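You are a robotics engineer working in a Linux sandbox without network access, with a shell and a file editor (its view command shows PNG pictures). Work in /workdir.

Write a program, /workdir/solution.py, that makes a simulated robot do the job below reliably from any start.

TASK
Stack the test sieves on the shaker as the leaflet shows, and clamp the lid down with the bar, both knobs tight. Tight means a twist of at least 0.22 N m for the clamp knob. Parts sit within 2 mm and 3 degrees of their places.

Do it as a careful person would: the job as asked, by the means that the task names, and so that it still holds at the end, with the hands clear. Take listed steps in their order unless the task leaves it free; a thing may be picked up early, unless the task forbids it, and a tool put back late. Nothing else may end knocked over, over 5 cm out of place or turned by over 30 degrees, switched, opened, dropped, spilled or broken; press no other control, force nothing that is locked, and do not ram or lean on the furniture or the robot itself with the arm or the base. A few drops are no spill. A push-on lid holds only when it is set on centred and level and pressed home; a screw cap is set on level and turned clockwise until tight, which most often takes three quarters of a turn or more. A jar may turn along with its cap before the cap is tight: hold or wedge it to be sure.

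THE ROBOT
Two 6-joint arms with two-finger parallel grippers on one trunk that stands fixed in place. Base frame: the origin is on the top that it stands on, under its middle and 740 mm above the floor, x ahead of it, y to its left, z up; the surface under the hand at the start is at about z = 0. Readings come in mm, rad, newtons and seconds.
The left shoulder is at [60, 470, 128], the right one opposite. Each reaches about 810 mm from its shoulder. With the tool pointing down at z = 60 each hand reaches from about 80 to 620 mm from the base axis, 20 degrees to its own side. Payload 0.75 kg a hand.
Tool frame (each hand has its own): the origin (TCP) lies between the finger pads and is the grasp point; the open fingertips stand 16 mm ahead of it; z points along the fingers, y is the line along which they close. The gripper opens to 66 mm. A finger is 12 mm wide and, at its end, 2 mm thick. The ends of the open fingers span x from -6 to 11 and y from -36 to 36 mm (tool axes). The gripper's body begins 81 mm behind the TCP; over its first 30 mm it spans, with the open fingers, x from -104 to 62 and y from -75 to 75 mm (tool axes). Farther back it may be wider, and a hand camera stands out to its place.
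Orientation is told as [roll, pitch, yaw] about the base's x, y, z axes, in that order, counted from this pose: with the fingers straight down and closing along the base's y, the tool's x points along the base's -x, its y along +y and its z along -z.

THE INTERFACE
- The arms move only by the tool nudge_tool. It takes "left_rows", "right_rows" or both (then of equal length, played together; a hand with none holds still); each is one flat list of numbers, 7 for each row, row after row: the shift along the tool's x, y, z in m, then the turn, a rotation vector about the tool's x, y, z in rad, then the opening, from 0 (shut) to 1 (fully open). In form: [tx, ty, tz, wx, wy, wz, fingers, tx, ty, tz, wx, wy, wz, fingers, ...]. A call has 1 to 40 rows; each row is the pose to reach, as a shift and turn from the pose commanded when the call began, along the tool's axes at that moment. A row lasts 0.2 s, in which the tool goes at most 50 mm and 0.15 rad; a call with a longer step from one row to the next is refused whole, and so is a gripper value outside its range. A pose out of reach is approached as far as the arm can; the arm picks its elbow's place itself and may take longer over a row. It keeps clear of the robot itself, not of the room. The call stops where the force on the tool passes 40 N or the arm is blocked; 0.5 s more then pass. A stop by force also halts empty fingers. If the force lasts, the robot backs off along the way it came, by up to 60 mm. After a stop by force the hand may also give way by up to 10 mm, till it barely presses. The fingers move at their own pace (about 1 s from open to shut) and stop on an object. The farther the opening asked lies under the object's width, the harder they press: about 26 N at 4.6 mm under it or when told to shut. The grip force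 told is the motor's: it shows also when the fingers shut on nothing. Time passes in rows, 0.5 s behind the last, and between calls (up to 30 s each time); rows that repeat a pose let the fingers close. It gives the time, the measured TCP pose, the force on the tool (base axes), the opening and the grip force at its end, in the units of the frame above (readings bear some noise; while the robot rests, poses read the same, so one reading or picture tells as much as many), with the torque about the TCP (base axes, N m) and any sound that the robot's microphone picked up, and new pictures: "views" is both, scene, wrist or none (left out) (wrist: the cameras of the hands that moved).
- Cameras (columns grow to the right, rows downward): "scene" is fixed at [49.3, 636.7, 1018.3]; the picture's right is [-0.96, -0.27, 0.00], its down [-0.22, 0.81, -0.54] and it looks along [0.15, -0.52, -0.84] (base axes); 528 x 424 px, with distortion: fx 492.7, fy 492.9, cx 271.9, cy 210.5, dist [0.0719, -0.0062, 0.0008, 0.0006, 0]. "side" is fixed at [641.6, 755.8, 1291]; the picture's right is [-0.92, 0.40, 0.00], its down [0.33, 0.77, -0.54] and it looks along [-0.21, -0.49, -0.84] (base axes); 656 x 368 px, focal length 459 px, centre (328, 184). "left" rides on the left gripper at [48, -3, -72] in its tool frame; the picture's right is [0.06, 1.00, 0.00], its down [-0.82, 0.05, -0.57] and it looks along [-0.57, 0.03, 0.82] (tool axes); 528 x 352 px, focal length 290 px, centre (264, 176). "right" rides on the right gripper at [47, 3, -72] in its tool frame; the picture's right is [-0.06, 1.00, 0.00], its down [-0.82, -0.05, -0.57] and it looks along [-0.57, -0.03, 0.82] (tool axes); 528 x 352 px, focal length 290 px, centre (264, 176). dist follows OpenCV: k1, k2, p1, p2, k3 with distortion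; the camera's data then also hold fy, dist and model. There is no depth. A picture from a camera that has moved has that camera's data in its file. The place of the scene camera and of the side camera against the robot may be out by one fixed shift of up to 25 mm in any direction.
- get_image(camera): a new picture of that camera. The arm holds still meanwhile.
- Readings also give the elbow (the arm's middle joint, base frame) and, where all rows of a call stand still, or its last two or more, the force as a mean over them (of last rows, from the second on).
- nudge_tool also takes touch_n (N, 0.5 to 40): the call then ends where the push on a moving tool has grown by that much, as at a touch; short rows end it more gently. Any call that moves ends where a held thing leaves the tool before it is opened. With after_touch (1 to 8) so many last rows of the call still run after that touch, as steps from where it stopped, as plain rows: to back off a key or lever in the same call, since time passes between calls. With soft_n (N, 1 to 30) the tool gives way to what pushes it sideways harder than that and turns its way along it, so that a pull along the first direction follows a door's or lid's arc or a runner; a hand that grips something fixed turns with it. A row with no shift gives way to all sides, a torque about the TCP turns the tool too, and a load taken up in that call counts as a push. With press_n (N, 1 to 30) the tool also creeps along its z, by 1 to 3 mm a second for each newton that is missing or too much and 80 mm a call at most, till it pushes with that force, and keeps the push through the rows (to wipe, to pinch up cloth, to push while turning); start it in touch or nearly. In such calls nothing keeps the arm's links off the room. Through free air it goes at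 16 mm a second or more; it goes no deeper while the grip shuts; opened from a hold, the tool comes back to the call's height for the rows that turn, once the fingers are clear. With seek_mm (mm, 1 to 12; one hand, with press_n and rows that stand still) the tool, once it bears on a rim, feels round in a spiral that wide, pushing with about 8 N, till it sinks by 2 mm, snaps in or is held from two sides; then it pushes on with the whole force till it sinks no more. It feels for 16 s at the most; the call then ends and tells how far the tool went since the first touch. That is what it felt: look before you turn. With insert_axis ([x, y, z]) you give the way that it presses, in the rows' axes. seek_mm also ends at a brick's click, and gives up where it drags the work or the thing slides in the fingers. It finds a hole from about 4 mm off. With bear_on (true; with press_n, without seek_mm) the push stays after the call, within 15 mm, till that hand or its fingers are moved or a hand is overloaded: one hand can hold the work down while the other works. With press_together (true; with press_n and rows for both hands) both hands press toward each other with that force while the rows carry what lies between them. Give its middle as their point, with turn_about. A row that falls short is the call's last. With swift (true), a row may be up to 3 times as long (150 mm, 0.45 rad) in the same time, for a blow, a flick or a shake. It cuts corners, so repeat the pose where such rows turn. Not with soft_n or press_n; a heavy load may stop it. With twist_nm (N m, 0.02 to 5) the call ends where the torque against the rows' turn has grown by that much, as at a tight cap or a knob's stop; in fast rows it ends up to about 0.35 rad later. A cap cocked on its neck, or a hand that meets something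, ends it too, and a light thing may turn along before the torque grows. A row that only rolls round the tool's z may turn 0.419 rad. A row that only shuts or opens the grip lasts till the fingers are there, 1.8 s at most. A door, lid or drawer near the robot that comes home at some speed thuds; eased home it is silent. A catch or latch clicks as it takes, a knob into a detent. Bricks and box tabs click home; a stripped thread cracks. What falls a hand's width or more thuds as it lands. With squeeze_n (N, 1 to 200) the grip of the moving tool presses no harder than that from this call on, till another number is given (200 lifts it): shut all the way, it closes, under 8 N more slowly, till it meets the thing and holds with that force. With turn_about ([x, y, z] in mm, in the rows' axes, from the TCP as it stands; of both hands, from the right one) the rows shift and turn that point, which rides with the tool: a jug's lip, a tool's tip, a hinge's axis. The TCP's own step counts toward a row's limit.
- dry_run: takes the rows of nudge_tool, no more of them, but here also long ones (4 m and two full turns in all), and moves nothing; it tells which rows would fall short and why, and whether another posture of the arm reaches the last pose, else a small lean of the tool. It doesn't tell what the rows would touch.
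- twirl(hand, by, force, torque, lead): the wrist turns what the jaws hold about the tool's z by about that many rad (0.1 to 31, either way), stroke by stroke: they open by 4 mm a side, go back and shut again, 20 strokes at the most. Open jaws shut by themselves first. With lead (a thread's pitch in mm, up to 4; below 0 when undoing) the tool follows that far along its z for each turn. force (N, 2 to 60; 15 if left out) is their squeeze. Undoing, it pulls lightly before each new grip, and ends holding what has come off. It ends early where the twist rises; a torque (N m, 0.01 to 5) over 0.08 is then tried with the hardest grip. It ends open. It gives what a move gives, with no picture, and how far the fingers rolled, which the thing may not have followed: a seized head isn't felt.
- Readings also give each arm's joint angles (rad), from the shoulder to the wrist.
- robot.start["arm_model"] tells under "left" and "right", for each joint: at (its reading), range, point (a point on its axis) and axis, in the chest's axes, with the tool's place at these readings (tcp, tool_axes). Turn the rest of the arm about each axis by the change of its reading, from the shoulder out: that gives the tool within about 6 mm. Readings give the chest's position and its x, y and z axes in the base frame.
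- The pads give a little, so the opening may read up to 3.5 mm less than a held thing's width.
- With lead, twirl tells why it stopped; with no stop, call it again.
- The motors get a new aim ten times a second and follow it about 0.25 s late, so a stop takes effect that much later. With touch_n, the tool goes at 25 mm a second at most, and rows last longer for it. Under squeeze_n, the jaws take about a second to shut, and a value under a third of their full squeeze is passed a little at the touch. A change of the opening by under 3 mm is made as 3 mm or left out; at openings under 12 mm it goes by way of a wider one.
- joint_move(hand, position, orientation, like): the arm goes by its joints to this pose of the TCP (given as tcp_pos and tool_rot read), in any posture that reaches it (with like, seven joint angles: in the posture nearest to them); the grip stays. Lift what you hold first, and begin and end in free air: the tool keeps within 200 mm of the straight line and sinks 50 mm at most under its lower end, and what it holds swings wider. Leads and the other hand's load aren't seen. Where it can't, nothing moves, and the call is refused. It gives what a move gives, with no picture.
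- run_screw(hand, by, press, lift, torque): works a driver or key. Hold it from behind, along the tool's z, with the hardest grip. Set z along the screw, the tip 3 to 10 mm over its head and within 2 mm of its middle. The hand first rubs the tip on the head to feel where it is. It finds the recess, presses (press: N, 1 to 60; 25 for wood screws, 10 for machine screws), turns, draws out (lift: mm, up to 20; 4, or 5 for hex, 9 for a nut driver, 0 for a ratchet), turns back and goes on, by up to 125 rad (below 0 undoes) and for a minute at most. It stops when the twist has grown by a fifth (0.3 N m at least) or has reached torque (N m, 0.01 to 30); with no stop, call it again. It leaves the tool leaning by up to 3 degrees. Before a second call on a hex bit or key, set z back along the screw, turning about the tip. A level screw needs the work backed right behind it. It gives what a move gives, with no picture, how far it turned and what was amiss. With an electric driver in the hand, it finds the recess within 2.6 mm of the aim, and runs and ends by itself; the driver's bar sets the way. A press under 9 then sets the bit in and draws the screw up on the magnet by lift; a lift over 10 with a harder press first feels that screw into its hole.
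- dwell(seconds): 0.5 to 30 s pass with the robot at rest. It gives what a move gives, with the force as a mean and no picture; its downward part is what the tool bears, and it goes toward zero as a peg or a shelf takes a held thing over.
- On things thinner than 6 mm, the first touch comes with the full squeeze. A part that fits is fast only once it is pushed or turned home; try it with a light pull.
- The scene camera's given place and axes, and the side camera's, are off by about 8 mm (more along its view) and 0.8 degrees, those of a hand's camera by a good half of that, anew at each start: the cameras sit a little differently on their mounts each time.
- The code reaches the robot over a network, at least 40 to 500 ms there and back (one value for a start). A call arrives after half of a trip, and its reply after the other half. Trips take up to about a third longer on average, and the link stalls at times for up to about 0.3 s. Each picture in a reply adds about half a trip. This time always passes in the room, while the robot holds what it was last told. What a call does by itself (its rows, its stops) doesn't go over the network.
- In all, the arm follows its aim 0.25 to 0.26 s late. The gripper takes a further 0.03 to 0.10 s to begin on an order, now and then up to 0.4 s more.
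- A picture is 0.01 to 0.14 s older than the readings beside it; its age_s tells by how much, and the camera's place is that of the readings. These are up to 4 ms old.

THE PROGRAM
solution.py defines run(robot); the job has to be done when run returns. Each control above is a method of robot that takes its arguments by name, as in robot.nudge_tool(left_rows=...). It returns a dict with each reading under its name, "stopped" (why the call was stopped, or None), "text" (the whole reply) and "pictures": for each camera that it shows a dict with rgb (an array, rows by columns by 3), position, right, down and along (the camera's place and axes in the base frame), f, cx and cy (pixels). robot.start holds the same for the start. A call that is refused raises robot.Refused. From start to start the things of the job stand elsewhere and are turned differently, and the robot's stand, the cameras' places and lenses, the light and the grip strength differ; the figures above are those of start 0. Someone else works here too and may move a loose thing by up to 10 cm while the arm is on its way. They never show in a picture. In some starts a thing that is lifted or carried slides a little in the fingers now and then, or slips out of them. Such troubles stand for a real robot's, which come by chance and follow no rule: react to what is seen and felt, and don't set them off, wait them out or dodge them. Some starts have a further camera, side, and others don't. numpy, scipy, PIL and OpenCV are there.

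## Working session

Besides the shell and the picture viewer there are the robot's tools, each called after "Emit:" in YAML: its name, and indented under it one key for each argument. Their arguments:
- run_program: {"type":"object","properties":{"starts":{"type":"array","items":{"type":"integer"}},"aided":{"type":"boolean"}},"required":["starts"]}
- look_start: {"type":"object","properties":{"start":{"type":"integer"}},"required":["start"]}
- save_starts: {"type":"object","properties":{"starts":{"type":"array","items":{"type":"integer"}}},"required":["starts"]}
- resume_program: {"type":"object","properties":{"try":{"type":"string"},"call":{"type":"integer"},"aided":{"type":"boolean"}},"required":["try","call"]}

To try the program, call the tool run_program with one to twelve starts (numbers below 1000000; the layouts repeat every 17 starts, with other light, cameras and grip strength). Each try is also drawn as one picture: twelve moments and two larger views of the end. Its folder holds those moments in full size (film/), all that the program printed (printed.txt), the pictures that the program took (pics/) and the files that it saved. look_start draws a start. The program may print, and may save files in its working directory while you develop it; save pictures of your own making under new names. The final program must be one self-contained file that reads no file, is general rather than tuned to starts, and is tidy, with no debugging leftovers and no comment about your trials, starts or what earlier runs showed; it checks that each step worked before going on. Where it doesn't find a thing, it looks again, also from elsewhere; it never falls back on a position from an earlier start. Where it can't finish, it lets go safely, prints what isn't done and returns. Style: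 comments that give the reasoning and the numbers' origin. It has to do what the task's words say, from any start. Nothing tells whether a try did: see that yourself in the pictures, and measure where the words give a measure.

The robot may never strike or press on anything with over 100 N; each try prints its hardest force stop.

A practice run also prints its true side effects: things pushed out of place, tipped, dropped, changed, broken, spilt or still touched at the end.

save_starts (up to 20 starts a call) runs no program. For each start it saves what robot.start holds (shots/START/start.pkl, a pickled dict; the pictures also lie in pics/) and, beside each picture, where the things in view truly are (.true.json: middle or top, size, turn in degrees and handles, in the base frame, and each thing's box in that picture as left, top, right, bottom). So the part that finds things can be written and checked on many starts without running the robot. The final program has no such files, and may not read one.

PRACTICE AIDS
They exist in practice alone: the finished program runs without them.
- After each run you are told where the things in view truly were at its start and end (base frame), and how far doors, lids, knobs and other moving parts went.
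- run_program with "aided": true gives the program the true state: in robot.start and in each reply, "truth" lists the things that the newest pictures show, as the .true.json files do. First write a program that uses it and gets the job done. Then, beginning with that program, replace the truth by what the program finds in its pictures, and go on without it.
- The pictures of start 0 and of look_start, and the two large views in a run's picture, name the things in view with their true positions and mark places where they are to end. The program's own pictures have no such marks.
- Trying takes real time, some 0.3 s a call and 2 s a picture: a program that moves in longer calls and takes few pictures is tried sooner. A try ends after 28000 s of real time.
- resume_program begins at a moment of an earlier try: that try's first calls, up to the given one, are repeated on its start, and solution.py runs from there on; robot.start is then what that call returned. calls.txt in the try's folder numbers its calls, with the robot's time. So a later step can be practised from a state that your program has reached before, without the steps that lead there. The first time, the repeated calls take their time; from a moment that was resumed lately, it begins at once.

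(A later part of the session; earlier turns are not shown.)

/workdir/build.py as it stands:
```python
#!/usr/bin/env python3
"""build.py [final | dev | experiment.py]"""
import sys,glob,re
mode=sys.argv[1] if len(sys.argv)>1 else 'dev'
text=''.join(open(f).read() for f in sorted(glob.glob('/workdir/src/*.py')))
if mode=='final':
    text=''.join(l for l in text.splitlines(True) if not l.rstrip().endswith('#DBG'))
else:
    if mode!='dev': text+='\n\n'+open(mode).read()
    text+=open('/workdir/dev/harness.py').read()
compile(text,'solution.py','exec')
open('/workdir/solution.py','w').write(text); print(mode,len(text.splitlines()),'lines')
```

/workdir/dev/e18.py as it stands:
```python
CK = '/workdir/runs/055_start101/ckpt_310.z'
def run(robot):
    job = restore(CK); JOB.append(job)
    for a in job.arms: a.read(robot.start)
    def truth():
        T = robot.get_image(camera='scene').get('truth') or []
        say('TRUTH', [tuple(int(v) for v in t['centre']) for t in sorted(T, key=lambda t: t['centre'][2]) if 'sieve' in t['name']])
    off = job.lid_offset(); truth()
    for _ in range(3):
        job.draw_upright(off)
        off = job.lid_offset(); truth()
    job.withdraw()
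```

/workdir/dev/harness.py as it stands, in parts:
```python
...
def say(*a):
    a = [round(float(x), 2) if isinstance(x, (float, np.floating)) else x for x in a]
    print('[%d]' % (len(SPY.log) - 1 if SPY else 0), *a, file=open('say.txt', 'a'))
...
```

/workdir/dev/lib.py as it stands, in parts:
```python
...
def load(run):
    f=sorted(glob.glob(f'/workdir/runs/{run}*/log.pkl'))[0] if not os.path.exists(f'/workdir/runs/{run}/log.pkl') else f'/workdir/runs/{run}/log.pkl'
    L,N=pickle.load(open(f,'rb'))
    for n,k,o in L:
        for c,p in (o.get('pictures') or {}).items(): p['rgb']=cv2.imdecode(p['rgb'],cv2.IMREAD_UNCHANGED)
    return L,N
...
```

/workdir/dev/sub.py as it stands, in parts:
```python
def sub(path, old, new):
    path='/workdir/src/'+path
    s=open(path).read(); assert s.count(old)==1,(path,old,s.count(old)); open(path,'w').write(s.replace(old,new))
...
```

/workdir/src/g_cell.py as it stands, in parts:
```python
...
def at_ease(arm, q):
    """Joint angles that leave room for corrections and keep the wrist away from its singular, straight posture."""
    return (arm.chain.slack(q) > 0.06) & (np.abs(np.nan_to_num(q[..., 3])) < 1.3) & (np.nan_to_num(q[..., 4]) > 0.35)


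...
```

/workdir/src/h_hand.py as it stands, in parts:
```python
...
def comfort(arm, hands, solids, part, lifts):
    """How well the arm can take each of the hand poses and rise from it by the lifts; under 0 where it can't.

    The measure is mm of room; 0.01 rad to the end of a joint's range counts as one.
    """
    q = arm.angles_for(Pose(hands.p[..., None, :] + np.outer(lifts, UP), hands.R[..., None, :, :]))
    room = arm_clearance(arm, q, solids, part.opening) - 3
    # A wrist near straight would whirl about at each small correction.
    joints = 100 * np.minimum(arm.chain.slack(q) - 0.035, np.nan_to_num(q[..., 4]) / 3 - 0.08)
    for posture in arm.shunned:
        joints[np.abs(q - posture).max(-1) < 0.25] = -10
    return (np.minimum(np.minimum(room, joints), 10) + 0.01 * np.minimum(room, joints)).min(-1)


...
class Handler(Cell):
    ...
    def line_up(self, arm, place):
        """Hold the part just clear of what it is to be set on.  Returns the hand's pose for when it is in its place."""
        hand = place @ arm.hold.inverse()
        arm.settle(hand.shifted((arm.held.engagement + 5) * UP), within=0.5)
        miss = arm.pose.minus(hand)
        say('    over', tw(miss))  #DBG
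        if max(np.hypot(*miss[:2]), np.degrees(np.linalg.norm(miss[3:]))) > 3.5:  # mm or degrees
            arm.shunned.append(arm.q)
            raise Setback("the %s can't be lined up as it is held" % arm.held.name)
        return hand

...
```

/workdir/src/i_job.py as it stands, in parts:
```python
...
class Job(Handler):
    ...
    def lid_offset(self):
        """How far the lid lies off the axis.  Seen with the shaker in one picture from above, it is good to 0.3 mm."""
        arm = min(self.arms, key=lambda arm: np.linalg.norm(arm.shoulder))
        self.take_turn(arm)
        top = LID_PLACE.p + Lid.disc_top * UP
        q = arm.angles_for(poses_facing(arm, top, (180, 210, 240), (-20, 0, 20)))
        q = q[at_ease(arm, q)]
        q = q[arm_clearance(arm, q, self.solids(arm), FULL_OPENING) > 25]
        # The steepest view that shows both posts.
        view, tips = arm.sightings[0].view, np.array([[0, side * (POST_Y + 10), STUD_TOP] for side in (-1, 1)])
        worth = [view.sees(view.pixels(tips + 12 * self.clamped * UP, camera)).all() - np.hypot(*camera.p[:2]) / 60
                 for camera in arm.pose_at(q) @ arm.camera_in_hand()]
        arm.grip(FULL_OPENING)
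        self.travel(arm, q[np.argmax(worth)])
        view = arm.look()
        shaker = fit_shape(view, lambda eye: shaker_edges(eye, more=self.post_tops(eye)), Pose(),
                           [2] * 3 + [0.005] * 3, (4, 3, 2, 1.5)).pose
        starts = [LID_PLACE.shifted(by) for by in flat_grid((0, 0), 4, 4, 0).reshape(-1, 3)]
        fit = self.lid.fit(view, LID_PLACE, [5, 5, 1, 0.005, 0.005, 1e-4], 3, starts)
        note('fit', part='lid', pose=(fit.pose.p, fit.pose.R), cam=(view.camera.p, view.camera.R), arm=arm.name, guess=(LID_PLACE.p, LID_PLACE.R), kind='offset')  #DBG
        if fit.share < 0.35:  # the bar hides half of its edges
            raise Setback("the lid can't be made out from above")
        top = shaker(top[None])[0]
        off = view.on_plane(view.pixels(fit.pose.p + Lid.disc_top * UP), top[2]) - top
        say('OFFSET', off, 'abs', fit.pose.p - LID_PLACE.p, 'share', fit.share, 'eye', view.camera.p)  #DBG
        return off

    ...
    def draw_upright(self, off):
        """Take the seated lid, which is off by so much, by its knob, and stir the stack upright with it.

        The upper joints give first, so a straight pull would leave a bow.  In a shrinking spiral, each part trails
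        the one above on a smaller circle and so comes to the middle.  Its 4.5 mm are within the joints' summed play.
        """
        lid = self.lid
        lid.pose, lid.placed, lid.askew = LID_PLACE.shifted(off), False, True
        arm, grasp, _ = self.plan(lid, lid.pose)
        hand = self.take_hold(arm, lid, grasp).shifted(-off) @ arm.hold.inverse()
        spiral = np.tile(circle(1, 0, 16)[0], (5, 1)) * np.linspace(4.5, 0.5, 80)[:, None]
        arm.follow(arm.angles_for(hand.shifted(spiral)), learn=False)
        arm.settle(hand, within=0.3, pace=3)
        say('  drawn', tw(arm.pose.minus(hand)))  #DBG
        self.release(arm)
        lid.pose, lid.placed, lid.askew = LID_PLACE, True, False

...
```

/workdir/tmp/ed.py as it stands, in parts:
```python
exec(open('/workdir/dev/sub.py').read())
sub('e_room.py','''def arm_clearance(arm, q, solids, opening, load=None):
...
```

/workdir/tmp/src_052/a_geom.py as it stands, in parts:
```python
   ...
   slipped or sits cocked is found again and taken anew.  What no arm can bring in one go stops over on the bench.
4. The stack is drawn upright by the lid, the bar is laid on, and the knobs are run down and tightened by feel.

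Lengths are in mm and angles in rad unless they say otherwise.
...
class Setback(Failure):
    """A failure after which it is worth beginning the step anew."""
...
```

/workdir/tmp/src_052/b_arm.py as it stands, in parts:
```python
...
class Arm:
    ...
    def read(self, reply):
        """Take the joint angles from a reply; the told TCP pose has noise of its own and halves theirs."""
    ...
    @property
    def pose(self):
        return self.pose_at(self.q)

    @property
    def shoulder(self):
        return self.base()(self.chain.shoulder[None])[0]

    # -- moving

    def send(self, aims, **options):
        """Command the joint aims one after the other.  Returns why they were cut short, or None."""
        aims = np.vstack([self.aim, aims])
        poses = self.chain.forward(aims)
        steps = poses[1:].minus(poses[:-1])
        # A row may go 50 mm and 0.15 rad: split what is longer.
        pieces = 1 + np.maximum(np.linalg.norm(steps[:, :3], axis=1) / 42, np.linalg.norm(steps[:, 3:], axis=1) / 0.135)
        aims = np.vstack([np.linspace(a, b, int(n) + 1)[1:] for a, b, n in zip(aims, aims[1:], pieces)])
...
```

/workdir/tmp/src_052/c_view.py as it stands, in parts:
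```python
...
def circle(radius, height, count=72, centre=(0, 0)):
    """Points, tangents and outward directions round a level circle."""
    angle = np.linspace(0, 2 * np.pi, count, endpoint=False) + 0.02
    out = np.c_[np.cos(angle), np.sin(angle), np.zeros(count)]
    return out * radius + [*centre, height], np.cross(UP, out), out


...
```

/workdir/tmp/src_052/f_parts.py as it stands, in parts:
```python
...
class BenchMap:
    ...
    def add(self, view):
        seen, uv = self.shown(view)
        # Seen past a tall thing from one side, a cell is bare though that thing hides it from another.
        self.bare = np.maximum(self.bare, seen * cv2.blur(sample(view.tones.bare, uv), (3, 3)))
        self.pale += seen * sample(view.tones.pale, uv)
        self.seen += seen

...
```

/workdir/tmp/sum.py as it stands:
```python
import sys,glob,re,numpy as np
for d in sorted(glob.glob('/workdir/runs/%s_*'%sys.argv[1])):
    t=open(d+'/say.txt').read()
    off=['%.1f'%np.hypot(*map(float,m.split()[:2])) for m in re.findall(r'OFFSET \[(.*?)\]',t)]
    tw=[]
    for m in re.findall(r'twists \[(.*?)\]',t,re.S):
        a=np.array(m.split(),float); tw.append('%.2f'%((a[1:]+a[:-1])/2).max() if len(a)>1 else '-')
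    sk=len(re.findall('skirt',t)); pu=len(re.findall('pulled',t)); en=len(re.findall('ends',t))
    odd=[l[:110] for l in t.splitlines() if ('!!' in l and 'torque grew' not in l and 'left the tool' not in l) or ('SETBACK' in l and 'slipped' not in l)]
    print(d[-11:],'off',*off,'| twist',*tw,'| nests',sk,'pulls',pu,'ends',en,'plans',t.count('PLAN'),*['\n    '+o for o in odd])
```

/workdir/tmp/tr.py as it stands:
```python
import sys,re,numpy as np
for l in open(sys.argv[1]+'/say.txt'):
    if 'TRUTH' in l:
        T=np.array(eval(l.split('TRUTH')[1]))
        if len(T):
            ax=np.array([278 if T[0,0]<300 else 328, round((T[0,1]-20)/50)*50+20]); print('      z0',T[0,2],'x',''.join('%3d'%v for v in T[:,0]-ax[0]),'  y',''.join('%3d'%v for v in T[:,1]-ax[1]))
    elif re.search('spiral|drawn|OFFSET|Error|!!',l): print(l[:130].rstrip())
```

Emit:
resume_program:
  try: "055_start101"
  call: 310
  aided: true

```text
start 101: the program ran to its end; ended at 878 s after 74 calls; force stops 0; side effects: none; picture: runs/057_start101/film.png
truly, at the start (base frame, mm): sieve pan middle [274.0, -148.0, 14.0], turned 155.0 degrees; test sieve middle [314.0, 337.0, 14.0], turned -115.0 degrees; test sieve middle [131.0, 137.0, 14.0], turned 43.0 degrees; test sieve middle [408.0, 485.0, 14.0], turned 5.0 degrees; test sieve middle [494.0, 117.0, 14.0], turned -95.0 degrees; test sieve middle [232.0, 513.0, 14.0], turned -10.0 degrees; test sieve middle [453.0, 249.0, 14.0], turned -114.0 degrees; sieve lid middle [331.0, -296.0, 13.0], turned -46.0 degrees; clamp bar middle [485.0, -211.0, 16.0], turned -96.0 degrees; clamp knob middle [428.0, 395.0, 10.0], turned 10.0 degrees; clamp knob middle [531.0, 426.0, 10.0], turned -115.0 degrees; sealed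 pellet jar middle [638.0, -540.0, 63.0], turned -84.0 degrees; sealed pellet jar middle [658.0, -440.0, 63.0], turned -85.0 degrees
truly, at the end (base frame, mm): sieve pan middle [328.0, 119.0, 56.0], turned 75.0 degrees; test sieve middle [328.0, 120.0, 76.0], turned 105.0 degrees; test sieve middle [328.0, 120.0, 96.0], turned -166.0 degrees; test sieve middle [328.0, 120.0, 116.0], turned -138.0 degrees; test sieve middle [328.0, 120.0, 136.0], turned 178.0 degrees; test sieve middle [328.0, 120.0, 156.0], turned -10.0 degrees; test sieve middle [327.0, 120.0, 176.0], turned -58.0 degrees; sieve lid middle [328.0, 120.0, 195.0], turned -27.0 degrees; clamp bar middle [485.0, -211.0, 16.0], turned -96.0 degrees; clamp knob middle [428.0, 395.0, 10.0], turned 10.0 degrees; clamp knob middle [531.0, 426.0, 10.0], turned -115.0 degrees; sealed pellet jar middle [638.0, -540.0, 63.0], turned -84.0 degrees; sealed pellet jar middle [658.0, -440.0, 63.0], turned -85.0 degrees
```

```bash
cd /workdir && python tmp/tr.py $(ls -d runs/057_*)
```

```text
[4] OFFSET [-0.35 -0.18  0.  ] abs [-0.12  0.14  0.22] share 0.95 eye [ 10.79   5.57 371.92]
      z0 56 x   0  0  0  0  1  1  0 -1   y  -1 -1 -1 -2 -1 -1  0  0
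[20]   drawn [ 0.22  0.12  0.08 -0.03 -0.04 -0.21]
[26] OFFSET [0.15 0.16 0.  ] abs [ 0.35  0.38 -0.24] share 0.92 eye [ 10.22   4.71 370.69]
      z0 56 x   0  0  0  0  1  1  0  0   y  -1  0  0  1  1  0  0  1
[42]   drawn [ 0.03 -0.08  0.68 -0.08 -0.07  0.07]
[48] OFFSET [ 0.5  -0.15  0.  ] abs [0.72 0.01 0.34] share 0.92 eye [ 10.79   5.63 371.36]
      z0 56 x   0  0  0  0  0  0  0  0   y  -1  0  0  0  1  0  0  0
[66]   drawn [ 0.11 -0.43  0.34 -0.2  -0.    0.03]
[72] OFFSET [ 0.14 -0.32  0.  ] abs [0.2  0.02 0.23] share 0.92 eye [ 11.27   4.99 371.04]
      z0 56 x   0  0  0  0  0  0 -1  0   y  -1  0  0  0  0  0  0  0
```

```bash
cd /workdir && python - <<'EOF'
exec(open('/workdir/dev/sub.py').read())
sub('i_job.py','''np.tile(circle(1, 0, 16)[0], (5, 1)) * np.linspace(4.5, 0.5, 80)[:, None]''','''np.tile(circle(1, 0, 16)[0], (10, 1)) * np.linspace(4.5, 0.5, 160)[:, None]''')
EOF
./build.py dev/e18.py
```

```text
dev/e18.py 2352 lines
```

Emit:
resume_program:
  try: "055_start101"
  call: 310
  aided: true

```text
start 101: the program ran to its end; ended at 931 s after 81 calls; force stops 0; side effects: none; picture: runs/058_start101/film.png
truly, at the start (base frame, mm): sieve pan middle [274.0, -148.0, 14.0], turned 155.0 degrees; test sieve middle [314.0, 337.0, 14.0], turned -115.0 degrees; test sieve middle [131.0, 137.0, 14.0], turned 43.0 degrees; test sieve middle [408.0, 485.0, 14.0], turned 5.0 degrees; test sieve middle [494.0, 117.0, 14.0], turned -95.0 degrees; test sieve middle [232.0, 513.0, 14.0], turned -10.0 degrees; test sieve middle [453.0, 249.0, 14.0], turned -114.0 degrees; sieve lid middle [331.0, -296.0, 13.0], turned -46.0 degrees; clamp bar middle [485.0, -211.0, 16.0], turned -96.0 degrees; clamp knob middle [428.0,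 395.0, 10.0], turned 10.0 degrees; clamp knob middle [531.0, 426.0, 10.0], turned -115.0 degrees; sealed pellet jar middle [638.0, -540.0, 63.0], turned -84.0 degrees; sealed pellet jar middle [658.0, -440.0, 63.0], turned -85.0 degrees
truly, at the end (base frame, mm): sieve pan middle [328.0, 119.0, 56.0], turned 75.0 degrees; test sieve middle [328.0, 120.0, 76.0], turned 106.0 degrees; test sieve middle [328.0, 120.0, 96.0], turned -162.0 degrees; test sieve middle [328.0, 121.0, 116.0], turned -123.0 degrees; test sieve middle [328.0, 120.0, 136.0], turned -170.0 degrees; test sieve middle [328.0, 120.0, 156.0], turned -6.0 degrees; test sieve middle [328.0, 120.0, 176.0], turned -75.0 degrees; sieve lid middle [328.0, 120.0, 195.0], turned -26.0 degrees; clamp bar middle [485.0, -211.0, 16.0], turned -96.0 degrees; clamp knob middle [428.0, 395.0, 10.0], turned 10.0 degrees; clamp knob middle [531.0, 426.0, 10.0], turned -115.0 degrees; sealed pellet jar middle [638.0, -540.0, 63.0], turned -84.0 degrees; sealed pellet jar middle [658.0, -440.0, 63.0], turned -85.0 degrees
```

```bash
cd /workdir && python tmp/tr.py $(ls -d runs/058_*); sed -i 's#055_start101/ckpt_310#054_start94/ckpt_325#' dev/e18.py; ./build.py dev/e18.py
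```

```text
[4] OFFSET [-0.35 -0.18  0.  ] abs [-0.12  0.14  0.22] share 0.95 eye [ 10.79   5.57 371.92]
      z0 56 x   0  0  0  0  1  1  0 -1   y  -1 -1 -1 -2 -1 -1  0  0
[20]   drawn [-0.29 -0.03  0.1  -0.05 -0.08  0.13]
[26] OFFSET [-0.11  0.38  0.  ] abs [-0.1   0.41  0.53] share 0.93 eye [  8.42   5.86 373.39]
      z0 56 x   0  0  0  0  0  0  0  0   y  -1  0  0  1  0  0  1  0
[48]   drawn [ 0.06  0.19  0.07 -0.06 -0.04 -0.03]
[54] OFFSET [0.23 0.12 0.  ] abs [0.39 0.28 0.19] share 0.94 eye [ 11.5    5.41 370.77]
      z0 56 x   0  0 -1 -1 -1 -1 -1  0   y  -1  0  0  1  0  0  0  0
[73]   drawn [-0.17  0.04  0.36 -0.01 -0.01 -0.02]
[79] OFFSET [-0.1   0.27  0.  ] abs [-0.09  0.78  0.52] share 0.92 eye [ 11.14   6.63 371.38]
      z0 56 x   0  0  0  0  0  0  0  0   y  -1  0  0  1  0  0  0  0
dev/e18.py 2352 lines
```

Emit:
resume_program:
  try: "054_start94"
  call: 325
  aided: true

```text
start 94: the program ran to its end; ended at 946 s after 71 calls; force stops 0; side effects: none; picture: runs/059_start94/film.png
truly, at the start (base frame, mm): sieve pan middle [111.0, -131.0, 14.0], turned 160.0 degrees; test sieve middle [444.0, 339.0, 14.0], turned -88.0 degrees; test sieve middle [249.0, -114.0, 14.0], turned -22.0 degrees; test sieve middle [372.0, 461.0, 14.0], turned 77.0 degrees; test sieve middle [291.0, -238.0, 14.0], turned 160.0 degrees; test sieve middle [224.0, 482.0, 14.0], turned 20.0 degrees; test sieve middle [164.0, 75.0, 14.0], turned 18.0 degrees; sieve lid middle [577.0, -166.0, 13.0], turned 94.0 degrees; clamp bar middle [442.0, -286.0, 14.0], turned 87.0 degrees; clamp knob middle [504.0, 481.0, 10.0], turned -145.0 degrees; clamp knob middle [445.0, 127.0, 10.0], turned 116.0 degrees; bar rest middle [452.0, -168.0, 7.0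], turned -96.0 degrees
truly, at the end (base frame, mm): sieve pan middle [328.0, 120.0, 56.0], turned 34.0 degrees; test sieve middle [328.0, 120.0, 76.0], turned 24.0 degrees; test sieve middle [329.0, 120.0, 96.0], turned 105.0 degrees; test sieve middle [329.0, 120.0, 116.0], turned -54.0 degrees; test sieve middle [329.0, 120.0, 136.0], turned -13.0 degrees; test sieve middle [329.0, 120.0, 156.0], turned 34.0 degrees; test sieve middle [329.0, 120.0, 176.0], turned 57.0 degrees; sieve lid middle [329.0, 120.0, 195.0], turned -95.0 degrees; clamp bar middle [442.0, -286.0, 14.0], turned 87.0 degrees; clamp knob middle [504.0, 481.0, 10.0], turned -145.0 degrees; clamp knob middle [445.0, 127.0, 10.0], turned 116.0 degrees; sealed pellet jar middle [638.0, -540.0, 63.0], turned -84.0 degrees; sealed pellet jar middle [658.0, -440.0, 63.0], turned -85.0 degrees
```

```bash
cd /workdir && python tmp/tr.py $(ls -d runs/059_*); sed -i 's#054_start94/ckpt_325#055_start103/ckpt_278#' dev/e18.py; ./build.py dev/e18.py
```

```text
[5] OFFSET [-1.08  0.03  0.  ] abs [-0.81  0.   -0.72] share 0.83 eye [ 13.53  -6.88 436.06]
      z0 56 x   0 -1 -1  0  0 -1 -1 -1   y  -1 -1 -1 -1 -1  0  0 -1
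[23]   drawn [ 0.26  0.05  0.32  0.05 -0.2   0.04]
[28] OFFSET [ 0.73 -0.13  0.  ] abs [ 1.05 -0.23 -0.86] share 0.87 eye [ 15.2   -7.32 430.31]
      z0 56 x   0  0  0  0  0  0  1  1   y  -1 -1 -1 -1 -1 -1 -1 -1
[42]   drawn [-0.12 -0.21  0.26 -0.13  0.07 -0.08]
[47] OFFSET [0.05 0.37 0.  ] abs [ 0.02  0.69 -1.02] share 0.86 eye [ 13.93  -7.06 433.07]
      z0 56 x   0  0  1  1  1  1  1  0   y  -1  0  0  0  0  0 -1  0
[64]   drawn [ 0.14  0.2   0.63 -0.   -0.13  0.04]
[69] OFFSET [0.89 0.38 0.  ] abs [ 0.76  0.61 -1.32] share 0.84 eye [ 15.65  -6.89 430.46]
      z0 56 x   0  0  1  1  1  1  1  1   y   0  0  0  0  0  0  0  0
dev/e18.py 2352 lines
```

Emit:
resume_program:
  try: "055_start103"
  call: 278
  aided: true

```text
start 103: the program ran to its end; ended at 864 s after 74 calls; force stops 0; side effects: none; picture: runs/060_start103/film.png
truly, at the start (base frame, mm): sieve pan middle [364.0, -228.0, 14.0], turned 112.0 degrees; test sieve middle [133.0, 39.0, 14.0], turned -24.0 degrees; test sieve middle [188.0, -386.0, 14.0], turned 77.0 degrees; test sieve middle [336.0, 156.0, 14.0], turned -78.0 degrees; test sieve middle [225.0, -200.0, 14.0], turned 28.0 degrees; test sieve middle [137.0, 248.0, 14.0], turned -87.0 degrees; test sieve middle [497.0, 276.0, 14.0], turned 157.0 degrees; sieve lid middle [349.0, -358.0, 13.0], turned 102.0 degrees; clamp bar middle [511.0, -361.0, 6.0], turned -179.0 degrees; clamp knob middle [346.0, 322.0, 10.0], turned -22.0 degrees; clamp knob middle [266.0, 324.0, 10.0], turned 86.0 degrees; bar rest middle [463.0, -280.0, 7.0], turned -90.0 degrees
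truly, at the end (base frame, mm): sieve pan middle [328.0, -29.0, 56.0], turned -57.0 degrees; test sieve middle [327.0, -30.0, 76.0], turned -2.0 degrees; test sieve middle [328.0, -30.0, 96.0], turned 32.0 degrees; test sieve middle [328.0, -31.0, 116.0], turned 87.0 degrees; test sieve middle [328.0, -31.0, 136.0], turned -84.0 degrees; test sieve middle [328.0, -31.0, 156.0], turned 67.0 degrees; test sieve middle [328.0, -31.0, 176.0], turned -153.0 degrees; sieve lid middle [328.0, -31.0, 195.0], turned -58.0 degrees; clamp bar middle [511.0, -361.0, 6.0], turned -179.0 degrees; clamp knob middle [346.0, 322.0, 10.0], turned -22.0 degrees; clamp knob middle [266.0, 324.0, 10.0], turned 86.0 degrees; bar rest middle [463.0, -280.0, 7.0], turned -90.0 degrees
```

```bash
cd /workdir && python tmp/tr.py $(ls -d runs/060_*)
```

```text
[3] OFFSET [0.25 0.3  0.  ] abs [ 0.18  0.22 -0.06] share 0.94 eye [ 11.93  -4.55 369.94]
      z0 56 x   0  0  0  0  0 -1  0  0   y   1  1  0 -1 -1 -1  0  0
[24]   drawn [ 0.2   0.18  0.11  0.13 -0.1  -0.08]
[29] OFFSET [0.35 0.67 0.  ] abs [0.37 0.31 0.05] share 0.94 eye [ 12.13  -6.   373.29]
      z0 56 x   0  0  0  0  0  0  0  0   y   1  0  0  0  0  0 -1  0
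[48]   drawn [ 0.38  0.19  1.21  0.14 -0.23  0.04]
[53] OFFSET [0.48 0.45 0.  ] abs [ 0.79  0.43 -0.22] share 0.94 eye [ 12.45  -5.05 370.79]
      z0 56 x   0 -1 -1  0  0  0  0  0   y   1  0 -1 -1 -1 -1  0  0
[67]   drawn [ 0.1  -0.14  0.03 -0.03  0.05  0.21]
[72] OFFSET [0.33 0.29 0.  ] abs [ 0.63 -0.01 -0.25] share 0.95 eye [ 12.06  -6.05 372.65]
      z0 56 x   0 -1  0  0  0  0  0  0   y   1  0  0 -1 -1 -1 -1 -1
```

```bash
cd /workdir && cat > tmp/slips.py <<'EOF'
import glob,re,pickle,numpy as np,os
seen=set()
for d in sorted(glob.glob('/workdir/runs/0[3-9]*_*')):
    if not os.path.exists(d+'/say.txt') or not os.path.exists(d+'/log.pkl'): continue
    S=open(d+'/say.txt').read().splitlines(); hits=[l for l in S if 'SETBACK' in l and 'slipped' in l]
    if not hits: continue
    L,N=pickle.load(open(d+'/log.pkl','rb'))
    for h in hits:
        i=int(h[1:h.index(']')]); key=(d.split('start')[1],h.split('the ')[1][:8])
        if key in seen: continue
        seen.add(key)
        n,k,o=L[i]; arm='left' if 'left_rows' in k else 'right'
        j=i
        while j and not (L[j][0]=='nudge_tool' and L[j][2][arm+'_width']>o[arm+'_width']+0 and L[j][1].get(arm+'_rows',[0]*7)[6]>0): j-=1
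        print(d[14:],key[1],'tcp',np.round(o[arm+'_tcp_pos']).astype(int),'since open: calls',i-j,'s',round(o['time_s']-L[j][2]['time_s'],1),(o['stopped'] or '')[:18])
EOF
python tmp/slips.py
```

```text
037_start59 blue sie tcp [362 186  63] since open: calls 2 s 4.5 stopped in row 6 (
037_start59 lid slip tcp [ 236 -410   74] since open: calls 2 s 4.7 stopped in row 7 (
043_start64 pan slip tcp [372 -62  78] since open: calls 2 s 4.4 stopped in row 9 (
043_start64 purple s tcp [167 188  74] since open: calls 2 s 4.5 stopped in row 10 
044_start72 yellow s tcp [ 272 -420   84] since open: calls 4 s 6.4 stopped in row 7 (
044_start72 blue sie tcp [388 308  79] since open: calls 2 s 4.0 stopped in row 8 (
044_start75 yellow s tcp [194 -70  87] since open: calls 4 s 7.4 stopped in row 8 (
045_start77 pan slip tcp [161 -64  97] since open: calls 4 s 7.0 stopped in row 6 (
045_start90 purple s tcp [550 359  74] since open: calls 2 s 4.4 stopped in row 8 (
051_start80 lid slip tcp [ 373 -339   87] since open: calls 5 s 9.4 stopped in row 7 (
051_start81 blue sie tcp [442 360  88] since open: calls 4 s 7.5 stopped in row 6 (
051_start81 lid slip tcp [328 126 229] since open: calls 6 s 14.3 stopped in row 8 (
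053_start88 bar slip tcp [ 477 -178   75] since open: calls 2 s 4.2 stopped in row 8 (
053_start89 yellow s tcp [ 274 -455   75] since open: calls 2 s 3.9 stopped in row 7 (
054_start94 bar slip tcp [330 122 265] since open: calls 8 s 17.3 stopped in row 5 (
054_start96 blue sie tcp [427 494  75] since open: calls 2 s 4.3 stopped in row 9 (
055_start105 orange s tcp [413 304  77] since open: calls 2 s 4.4 stopped in row 10 
```

```bash
cd /workdir && python - <<'EOF'
exec(open('/workdir/dev/sub.py').read())
sub('b_arm.py','''    # -- moving
''','''    def shuns(self, q):
        """Which of the joint angles (..., 6) are much like a posture that has lately failed."""
        return (np.abs(q[..., None, :] - np.reshape(self.shunned, (-1, 6))).max(-1) < 0.25).any(-1)

    # -- moving
''')
sub('h_hand.py','''    for posture in arm.shunned:
        joints[np.abs(q - posture).max(-1) < 0.25] = -10
''','''    joints[arm.shuns(q)] = -10
''')
sub('i_job.py','''        q = q[at_ease(arm, q)]
''','''        q = q[at_ease(arm, q) & ~arm.shuns(q)]
''')
sub('i_job.py','''            raise Setback("the lid can't be made out from above")
''','''            arm.shunned.append(arm.q)
            raise Setback("the lid can't be made out from above")
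''')
sub('i_job.py','''Seen with the shaker in one picture from above, it is good to 0.3 mm."""''','''Seen with the shaker in one picture from above, it is good to 0.5 mm."""''')
sub('a_geom.py','''4. The stack is drawn upright by the lid, the bar is laid on, and the knobs are run down and tightened by feel.
''','''4. A stack that leans is drawn upright by the lid, the bar is laid on, and the knobs are tightened by feel.
5. A last look shows whether the lid is still in its place.  If it isn't, the clamp is undone and made anew.
''')
EOF
./build.py dev; sed -n '/def draw_upright/,/def cover/p' src/i_job.py
```

```text
dev 2343 lines
    def draw_upright(self, off):
        """Take the seated lid, which is off by so much, by its knob, and stir the stack upright with it.

        The upper joints give first, so a straight pull would leave a bow.  In a shrinking spiral, each part trails
        the one above on a smaller circle and so comes to the middle.  Its 4.5 mm are within the joints' summed play.
        """
        lid = self.lid
        lid.pose, lid.placed, lid.askew = LID_PLACE.shifted(off), False, True
        arm, grasp, _ = self.plan(lid, lid.pose)
        hand = self.take_hold(arm, lid, grasp).shifted(-off) @ arm.hold.inverse()
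        spiral = np.tile(circle(1, 0, 16)[0], (10, 1)) * np.linspace(4.5, 0.5, 160)[:, None]
        arm.follow(arm.angles_for(hand.shifted(spiral)), learn=False)
        arm.settle(hand, within=0.3, pace=3)
        say('  drawn', tw(arm.pose.minus(hand)))  #DBG
        self.release(arm)
        lid.pose, lid.placed, lid.askew = LID_PLACE, True, False

    def cover(self):
```

Emit:
run_program:
  starts: [106,107,108,109,110,111]

```text
start 106: the program ran to its end; ended at 1686 s after 665 calls; force stops 0; side effects: none; picture: runs/061_start106/film.png
truly, at the start (base frame, mm): sieve pan middle [337.0, -286.0, 14.0], turned -18.0 degrees; test sieve middle [212.0, -231.0, 14.0], turned -34.0 degrees; test sieve middle [246.0, -419.0, 14.0], turned 56.0 degrees; test sieve middle [412.0, 279.0, 14.0], turned 84.0 degrees; test sieve middle [153.0, 18.0, 14.0], turned 163.0 degrees; test sieve middle [275.0, 331.0, 14.0], turned -90.0 degrees; test sieve middle [401.0, 133.0, 14.0], turned 176.0 degrees; sieve lid middle [360.0, -455.0, 13.0], turned 176.0 degrees; clamp bar middle [563.0, -397.0, 8.0], turned -13.0 degrees; clamp knob middle [547.0, 240.0, 10.0], turned 179.0 degrees; clamp knob middle [476.0, -44.0, 10.0], turned 6.0 degrees; bar rest middle [476.0, -389.0, 7.0], turned -70.0 degrees
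truly, at the end (base frame, mm): sieve pan middle [328.0, -81.0, 56.0], turned -157.0 degrees; test sieve middle [328.0, -81.0, 76.0], turned -12.0 degrees; test sieve middle [328.0, -81.0, 96.0], turned 57.0 degrees; test sieve middle [329.0, -81.0, 116.0], turned 148.0 degrees; test sieve middle [328.0, -80.0, 136.0], turned -144.0 degrees; test sieve middle [329.0, -80.0, 156.0], turned 87.0 degrees; test sieve middle [328.0, -81.0, 176.0], turned -110.0 degrees; sieve lid middle [329.0, -80.0, 195.0], turned 22.0 degrees; clamp bar middle [327.0, -80.0, 214.0], turned -90.0 degrees; clamp knob middle [328.0, -2.0, 230.0], turned 159.0 degrees; clamp knob middle [328.0, -158.0, 230.0], turned -25.0 degrees; bar rest middle [476.0, -389.0, 7.0], turned -70.0 degrees
The sieves are stacked and the lid is clamped.

start 107: the program ran to its end; ended at 1941 s after 722 calls; force stops 0; side effects: none; picture: runs/061_start107/film.png
truly, at the start (base frame, mm): sieve pan middle [299.0, -192.0, 14.0], turned 175.0 degrees; test sieve middle [516.0, 377.0, 14.0], turned -177.0 degrees; test sieve middle [217.0, -325.0, 14.0], turned -49.0 degrees; test sieve middle [406.0, 437.0, 14.0], turned 100.0 degrees; test sieve middle [178.0, -172.0, 14.0], turned 138.0 degrees; test sieve middle [132.0, 322.0, 14.0], turned -166.0 degrees; test sieve middle [178.0, 5.0, 14.0], turned 59.0 degrees; sieve lid middle [369.0, -381.0, 13.0], turned 50.0 degrees; clamp bar middle [483.0, -35.0, 6.0], turned 102.0 degrees; clamp knob middle [448.0, 266.0, 10.0], turned -166.0 degrees; clamp knob middle [251.0, 405.0, 10.0], turned -25.0 degrees; bar rest middle [463.0, -230.0, 7.0], turned -90.0 degrees; leaflet middle [645.0, -65.0, 133.0], turned -88.0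 degrees
truly, at the end (base frame, mm): sieve pan middle [328.0, 20.0, 56.0], turned 16.0 degrees; test sieve middle [328.0, 20.0, 76.0], turned -57.0 degrees; test sieve middle [327.0, 20.0, 96.0], turned 101.0 degrees; test sieve middle [328.0, 20.0, 116.0], turned -100.0 degrees; test sieve middle [328.0, 20.0, 136.0], turned -32.0 degrees; test sieve middle [327.0, 20.0, 156.0], turned 15.0 degrees; test sieve middle [328.0, 20.0, 176.0], turned -9.0 degrees; sieve lid middle [328.0, 20.0, 195.0], turned -11.0 degrees; clamp bar middle [328.0, 19.0, 214.0], turned 90.0 degrees; clamp knob middle [328.0, -58.0, 230.0], turned -108.0 degrees; clamp knob middle [328.0, 98.0, 230.0], turned 64.0 degrees; bar rest middle [463.0, -230.0, 7.0], turned -90.0 degrees; sealed pellet jar middle [658.0, -540.0, 63.0], turned -85.0 degrees
the bar doesn't go over the studs; trying again
The sieves are stacked and the lid is clamped.

start 108: the program ran to its end; ended at 1989 s after 757 calls; force stops 0; side effects: none; picture: runs/061_start108/film.png
truly, at the start (base frame, mm): sieve pan middle [326.0, -92.0, 14.0], turned -7.0 degrees; test sieve middle [121.0, 187.0, 14.0], turned -135.0 degrees; test sieve middle [283.0, -346.0, 14.0], turned -19.0 degrees; test sieve middle [469.0, 454.0, 14.0], turned -65.0 degrees; test sieve middle [190.0, -34.0, 14.0], turned 72.0 degrees; test sieve middle [268.0, 366.0, 14.0], turned 76.0 degrees; test sieve middle [482.0, 37.0, 14.0], turned -11.0 degrees; sieve lid middle [319.0, -211.0, 13.0], turned -81.0 degrees; clamp bar middle [519.0, -221.0, 9.0], turned -42.0 degrees; clamp knob middle [457.0, 554.0, 10.0], turned 4.0 degrees; clamp knob middle [169.0, 318.0, 10.0], turned 83.0 degrees; bar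 rest middle [478.0, -172.0, 7.0], turned -99.0 degrees
truly, at the end (base frame, mm): sieve pan middle [328.0, 120.0, 56.0], turned 42.0 degrees; test sieve middle [328.0, 120.0, 76.0], turned 15.0 degrees; test sieve middle [328.0, 120.0, 96.0], turned -129.0 degrees; test sieve middle [328.0, 120.0, 116.0], turned 32.0 degrees; test sieve middle [328.0, 120.0, 136.0], turned 61.0 degrees; test sieve middle [328.0, 120.0, 156.0], turned 138.0 degrees; test sieve middle [328.0, 120.0, 176.0], turned 16.0 degrees; sieve lid middle [328.0, 120.0, 195.0], turned -52.0 degrees; clamp bar middle [327.0, 121.0, 214.0], turned -90.0 degrees; clamp knob middle [328.0, 198.0, 230.0], turned 62.0 degrees; clamp knob middle [328.0, 42.0, 230.0], turned 177.0 degrees; sealed pellet jar middle [638.0, -540.0, 63.0], turned -84.0 degrees; sealed pellet jar middle [658.0, -440.0, 63.0], turned -85.0 degrees
the knob is not where it was; trying again
The sieves are stacked and the lid is clamped.

start 109: the program ran to its end; ended at 1882 s after 761 calls; force stops 0; side effects: none; picture: runs/061_start109/film.png
truly, at the start (base frame, mm): sieve pan middle [145.0, 49.0, 14.0], turned -13.0 degrees; test sieve middle [159.0, 223.0, 14.0], turned 103.0 degrees; test sieve middle [127.0, -159.0, 14.0], turned 76.0 degrees; test sieve middle [394.0, 426.0, 14.0], turned -19.0 degrees; test sieve middle [323.0, -135.0, 14.0], turned 6.0 degrees; test sieve middle [239.0, 446.0, 14.0], turned 114.0 degrees; test sieve middle [451.0, 280.0, 14.0], turned -85.0 degrees; sieve lid middle [424.0, -288.0, 13.0], turned 5.0 degrees; clamp bar middle [575.0, -222.0, 6.0], turned 63.0 degrees; clamp knob middle [467.0, 77.0, 10.0], turned 53.0 degrees; clamp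 knob middle [339.0, 302.0, 10.0], turned -7.0 degrees; bar rest middle [463.0, -130.0, 7.0], turned -90.0 degrees; leaflet middle [644.0, 151.0, 133.0], turned -84.0 degrees
truly, at the end (base frame, mm): sieve pan middle [328.0, 120.0, 56.0], turned -33.0 degrees; test sieve middle [327.0, 120.0, 76.0], turned -37.0 degrees; test sieve middle [327.0, 120.0, 96.0], turned -23.0 degrees; test sieve middle [327.0, 120.0, 116.0], turned 86.0 degrees; test sieve middle [328.0, 120.0, 136.0], turned 81.0 degrees; test sieve middle [328.0, 120.0, 156.0], turned 129.0 degrees; test sieve middle [328.0, 120.0, 176.0], turned 126.0 degrees; sieve lid middle [328.0, 120.0, 195.0], turned 87.0 degrees; clamp bar middle [328.0, 119.0, 214.0], turned -90.0 degrees; clamp knob middle [328.0, 42.0, 230.0], turned 45.0 degrees; clamp knob middle [328.0, 198.0, 230.0], turned 93.0 degrees; sealed pellet jar middle [638.0, -540.0, 63.0], turned -84.0 degrees; sealed pellet jar middle [658.0, -440.0, 63.0], turned -85.0 degrees
the lid slipped out of the fingers; trying again
the bar is not where it was; trying again
The sieves are stacked and the lid is clamped.

start 110: the program ran to its end; ended at 1788 s after 700 calls; force stops 0; side effects: none; picture: runs/061_start110/film.png
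truly, at the start (base frame, mm): sieve pan middle [234.0, -182.0, 14.0], turned -1.0 degrees; test sieve middle [68.0, 146.0, 14.0], turned -173.0 degrees; test sieve middle [185.0, -295.0, 14.0], turned -156.0 degrees; test sieve middle [395.0, 206.0, 14.0], turned 3.0 degrees; test sieve middle [110.0, -132.0, 14.0], turned -85.0 degrees; test sieve middle [205.0, 387.0, 14.0], turned -62.0 degrees; test sieve middle [202.0, 153.0, 14.0], turned -4.0 degrees; sieve lid middle [230.0, -415.0, 13.0], turned -10.0 degrees; clamp bar middle [408.0, -216.0, 15.0], turned -95.0 degrees; clamp knob middle [405.0, -57.0, 10.0], turned 40.0 degrees; clamp knob middle [309.0, 239.0, 10.0], turned 85.0 degrees; bar rest middle [417.0, -330.0, 7.0], turned -93.0 degrees; leaflet middle [592.0, -99.0, 133.0], turned -93.0 degrees
truly, at the end (base frame, mm): sieve pan middle [278.0, -30.0, 56.0], turned 137.0 degrees; test sieve middle [278.0, -30.0, 76.0], turned -173.0 degrees; test sieve middle [278.0, -29.0, 96.0], turned 146.0 degrees; test sieve middle [278.0, -30.0, 116.0], turned 111.0 degrees; test sieve middle [279.0, -30.0, 136.0], turned -56.0 degrees; test sieve middle [279.0, -30.0, 156.0], turned 81.0 degrees; test sieve middle [278.0, -31.0, 176.0], turned 40.0 degrees; sieve lid middle [278.0, -31.0, 195.0], turned -110.0 degrees; clamp bar middle [278.0, -29.0, 214.0], turned -90.0 degrees; clamp knob middle [278.0, -108.0, 230.0], turned -59.0 degrees; clamp knob middle [278.0, 48.0, 230.0], turned 158.0 degrees; bar rest middle [417.0, -330.0, 7.0], turned -93.0 degrees; sealed pellet jar middle [608.0, -590.0, 63.0], turned -85.0 degrees; sealed pellet jar middle [588.0, -690.0, 63.0], turned -84.0 degrees
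The sieves are stacked and the lid is clamped.

start 111: the program ran to its end; ended at 1824 s after 739 calls; force stops 0; side effects: none; picture: runs/061_start111/film.png
truly, at the start (base frame, mm): sieve pan middle [111.0, -131.0, 14.0], turned 160.0 degrees; test sieve middle [444.0, 339.0, 14.0], turned -88.0 degrees; test sieve middle [249.0, -114.0, 14.0], turned -22.0 degrees; test sieve middle [372.0, 461.0, 14.0], turned 77.0 degrees; test sieve middle [291.0, -238.0, 14.0], turned 160.0 degrees; test sieve middle [224.0, 482.0, 14.0], turned 20.0 degrees; test sieve middle [164.0, 75.0, 14.0], turned 18.0 degrees; sieve lid middle [577.0, -166.0, 13.0], turned 94.0 degrees; clamp bar middle [442.0, -286.0, 14.0], turned 87.0 degrees; clamp knob middle [445.0, 127.0, 10.0], turned 116.0 degrees; bar rest middle [452.0, -168.0, 7.0], turned -96.0 degrees
truly, at the end (base frame, mm): sieve pan middle [328.0, 120.0, 56.0], turned 61.0 degrees; test sieve middle [328.0, 120.0, 76.0], turned 164.0 degrees; test sieve middle [329.0, 120.0, 96.0], turned 101.0 degrees; test sieve middle [329.0, 120.0, 116.0], turned -72.0 degrees; test sieve middle [329.0, 120.0, 136.0], turned 67.0 degrees; test sieve middle [329.0, 120.0, 156.0], turned 24.0 degrees; test sieve middle [329.0, 120.0, 176.0], turned 76.0 degrees; sieve lid middle [328.0, 120.0, 195.0], turned -96.0 degrees; clamp bar middle [328.0, 119.0, 214.0], turned 90.0 degrees; clamp knob middle [328.0, 198.0, 230.0], turned -125.0 degrees; clamp knob middle [328.0, 42.0, 230.0], turned 156.0 degrees; sealed pellet jar middle [638.0, -540.0, 63.0], turned -84.0 degrees; sealed pellet jar middle [658.0, -440.0, 63.0], turned -85.0 degrees
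The sieves are stacked and the lid is clamped.
```

```bash
cd /workdir && python tmp/sum.py 061
```

```text
61_start106 off 1.0 0.8 1.2 1.0 | twist 0.45 0.48 0.45 0.49 | nests 8 pulls 2 ends 1 plans 12
61_start107 off 0.6 0.5 0.3 | twist 0.43 0.43 0.51 0.47 | nests 8 pulls 2 ends 1 plans 13 
    [362] SETBACK the bar doesn't go over the studs
61_start108 off 1.2 0.3 0.7 0.5 | twist 0.44 0.47 0.44 0.47 | nests 9 pulls 3 ends 1 plans 15 
    [510] SETBACK the knob is not where it was
61_start109 off 1.2 0.5 0.1 0.7 | twist 0.43 0.45 0.46 0.43 | nests 8 pulls 2 ends 1 plans 16 
    [363] SETBACK the bar is not where it was
61_start110 off 1.0 1.0 1.2 1.2 | twist 0.42 0.38 0.43 0.42 | nests 9 pulls 2 ends 1 plans 12
61_start111 off 1.7 0.3 0.3 0.5 | twist 0.50 0.48 0.46 0.43 | nests 8 pulls 2 ends 1 plans 15
```

```bash
cd /workdir && ls && ls runs | tail -15 && wc -l src/*.py && cat build.py
```

```text
build.py
dev
mont.py
pics
runs
shots
solution.py
src
start0
tmp
055_start102
055_start103
055_start104
055_start105
056_start101
057_start101
058_start101
059_start94
060_start103
061_start106
061_start107
061_start108
061_start109
061_start110
061_start111
   120 src/a_geom.py
   263 src/b_arm.py
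   228 src/c_view.py
   169 src/d_shaker.py
   176 src/e_room.py
   404 src/f_parts.py
   249 src/g_cell.py
   392 src/h_hand.py
   286 src/i_job.py
  2287 total
#!/usr/bin/env python3
"""build.py [final | dev | experiment.py]"""
import sys,glob,re
mode=sys.argv[1] if len(sys.argv)>1 else 'dev'
text=''.join(open(f).read() for f in sorted(glob.glob('/workdir/src/*.py')))
if mode=='final':
    text=''.join(l for l in text.splitlines(True) if not l.rstrip().endswith('#DBG'))
else:
    if mode!='dev': text+='\n\n'+open(mode).read()
    text+=open('/workdir/dev/harness.py').read()
compile(text,'solution.py','exec')
open('/workdir/solution.py','w').write(text); print(mode,len(text.splitlines()),'lines')
```

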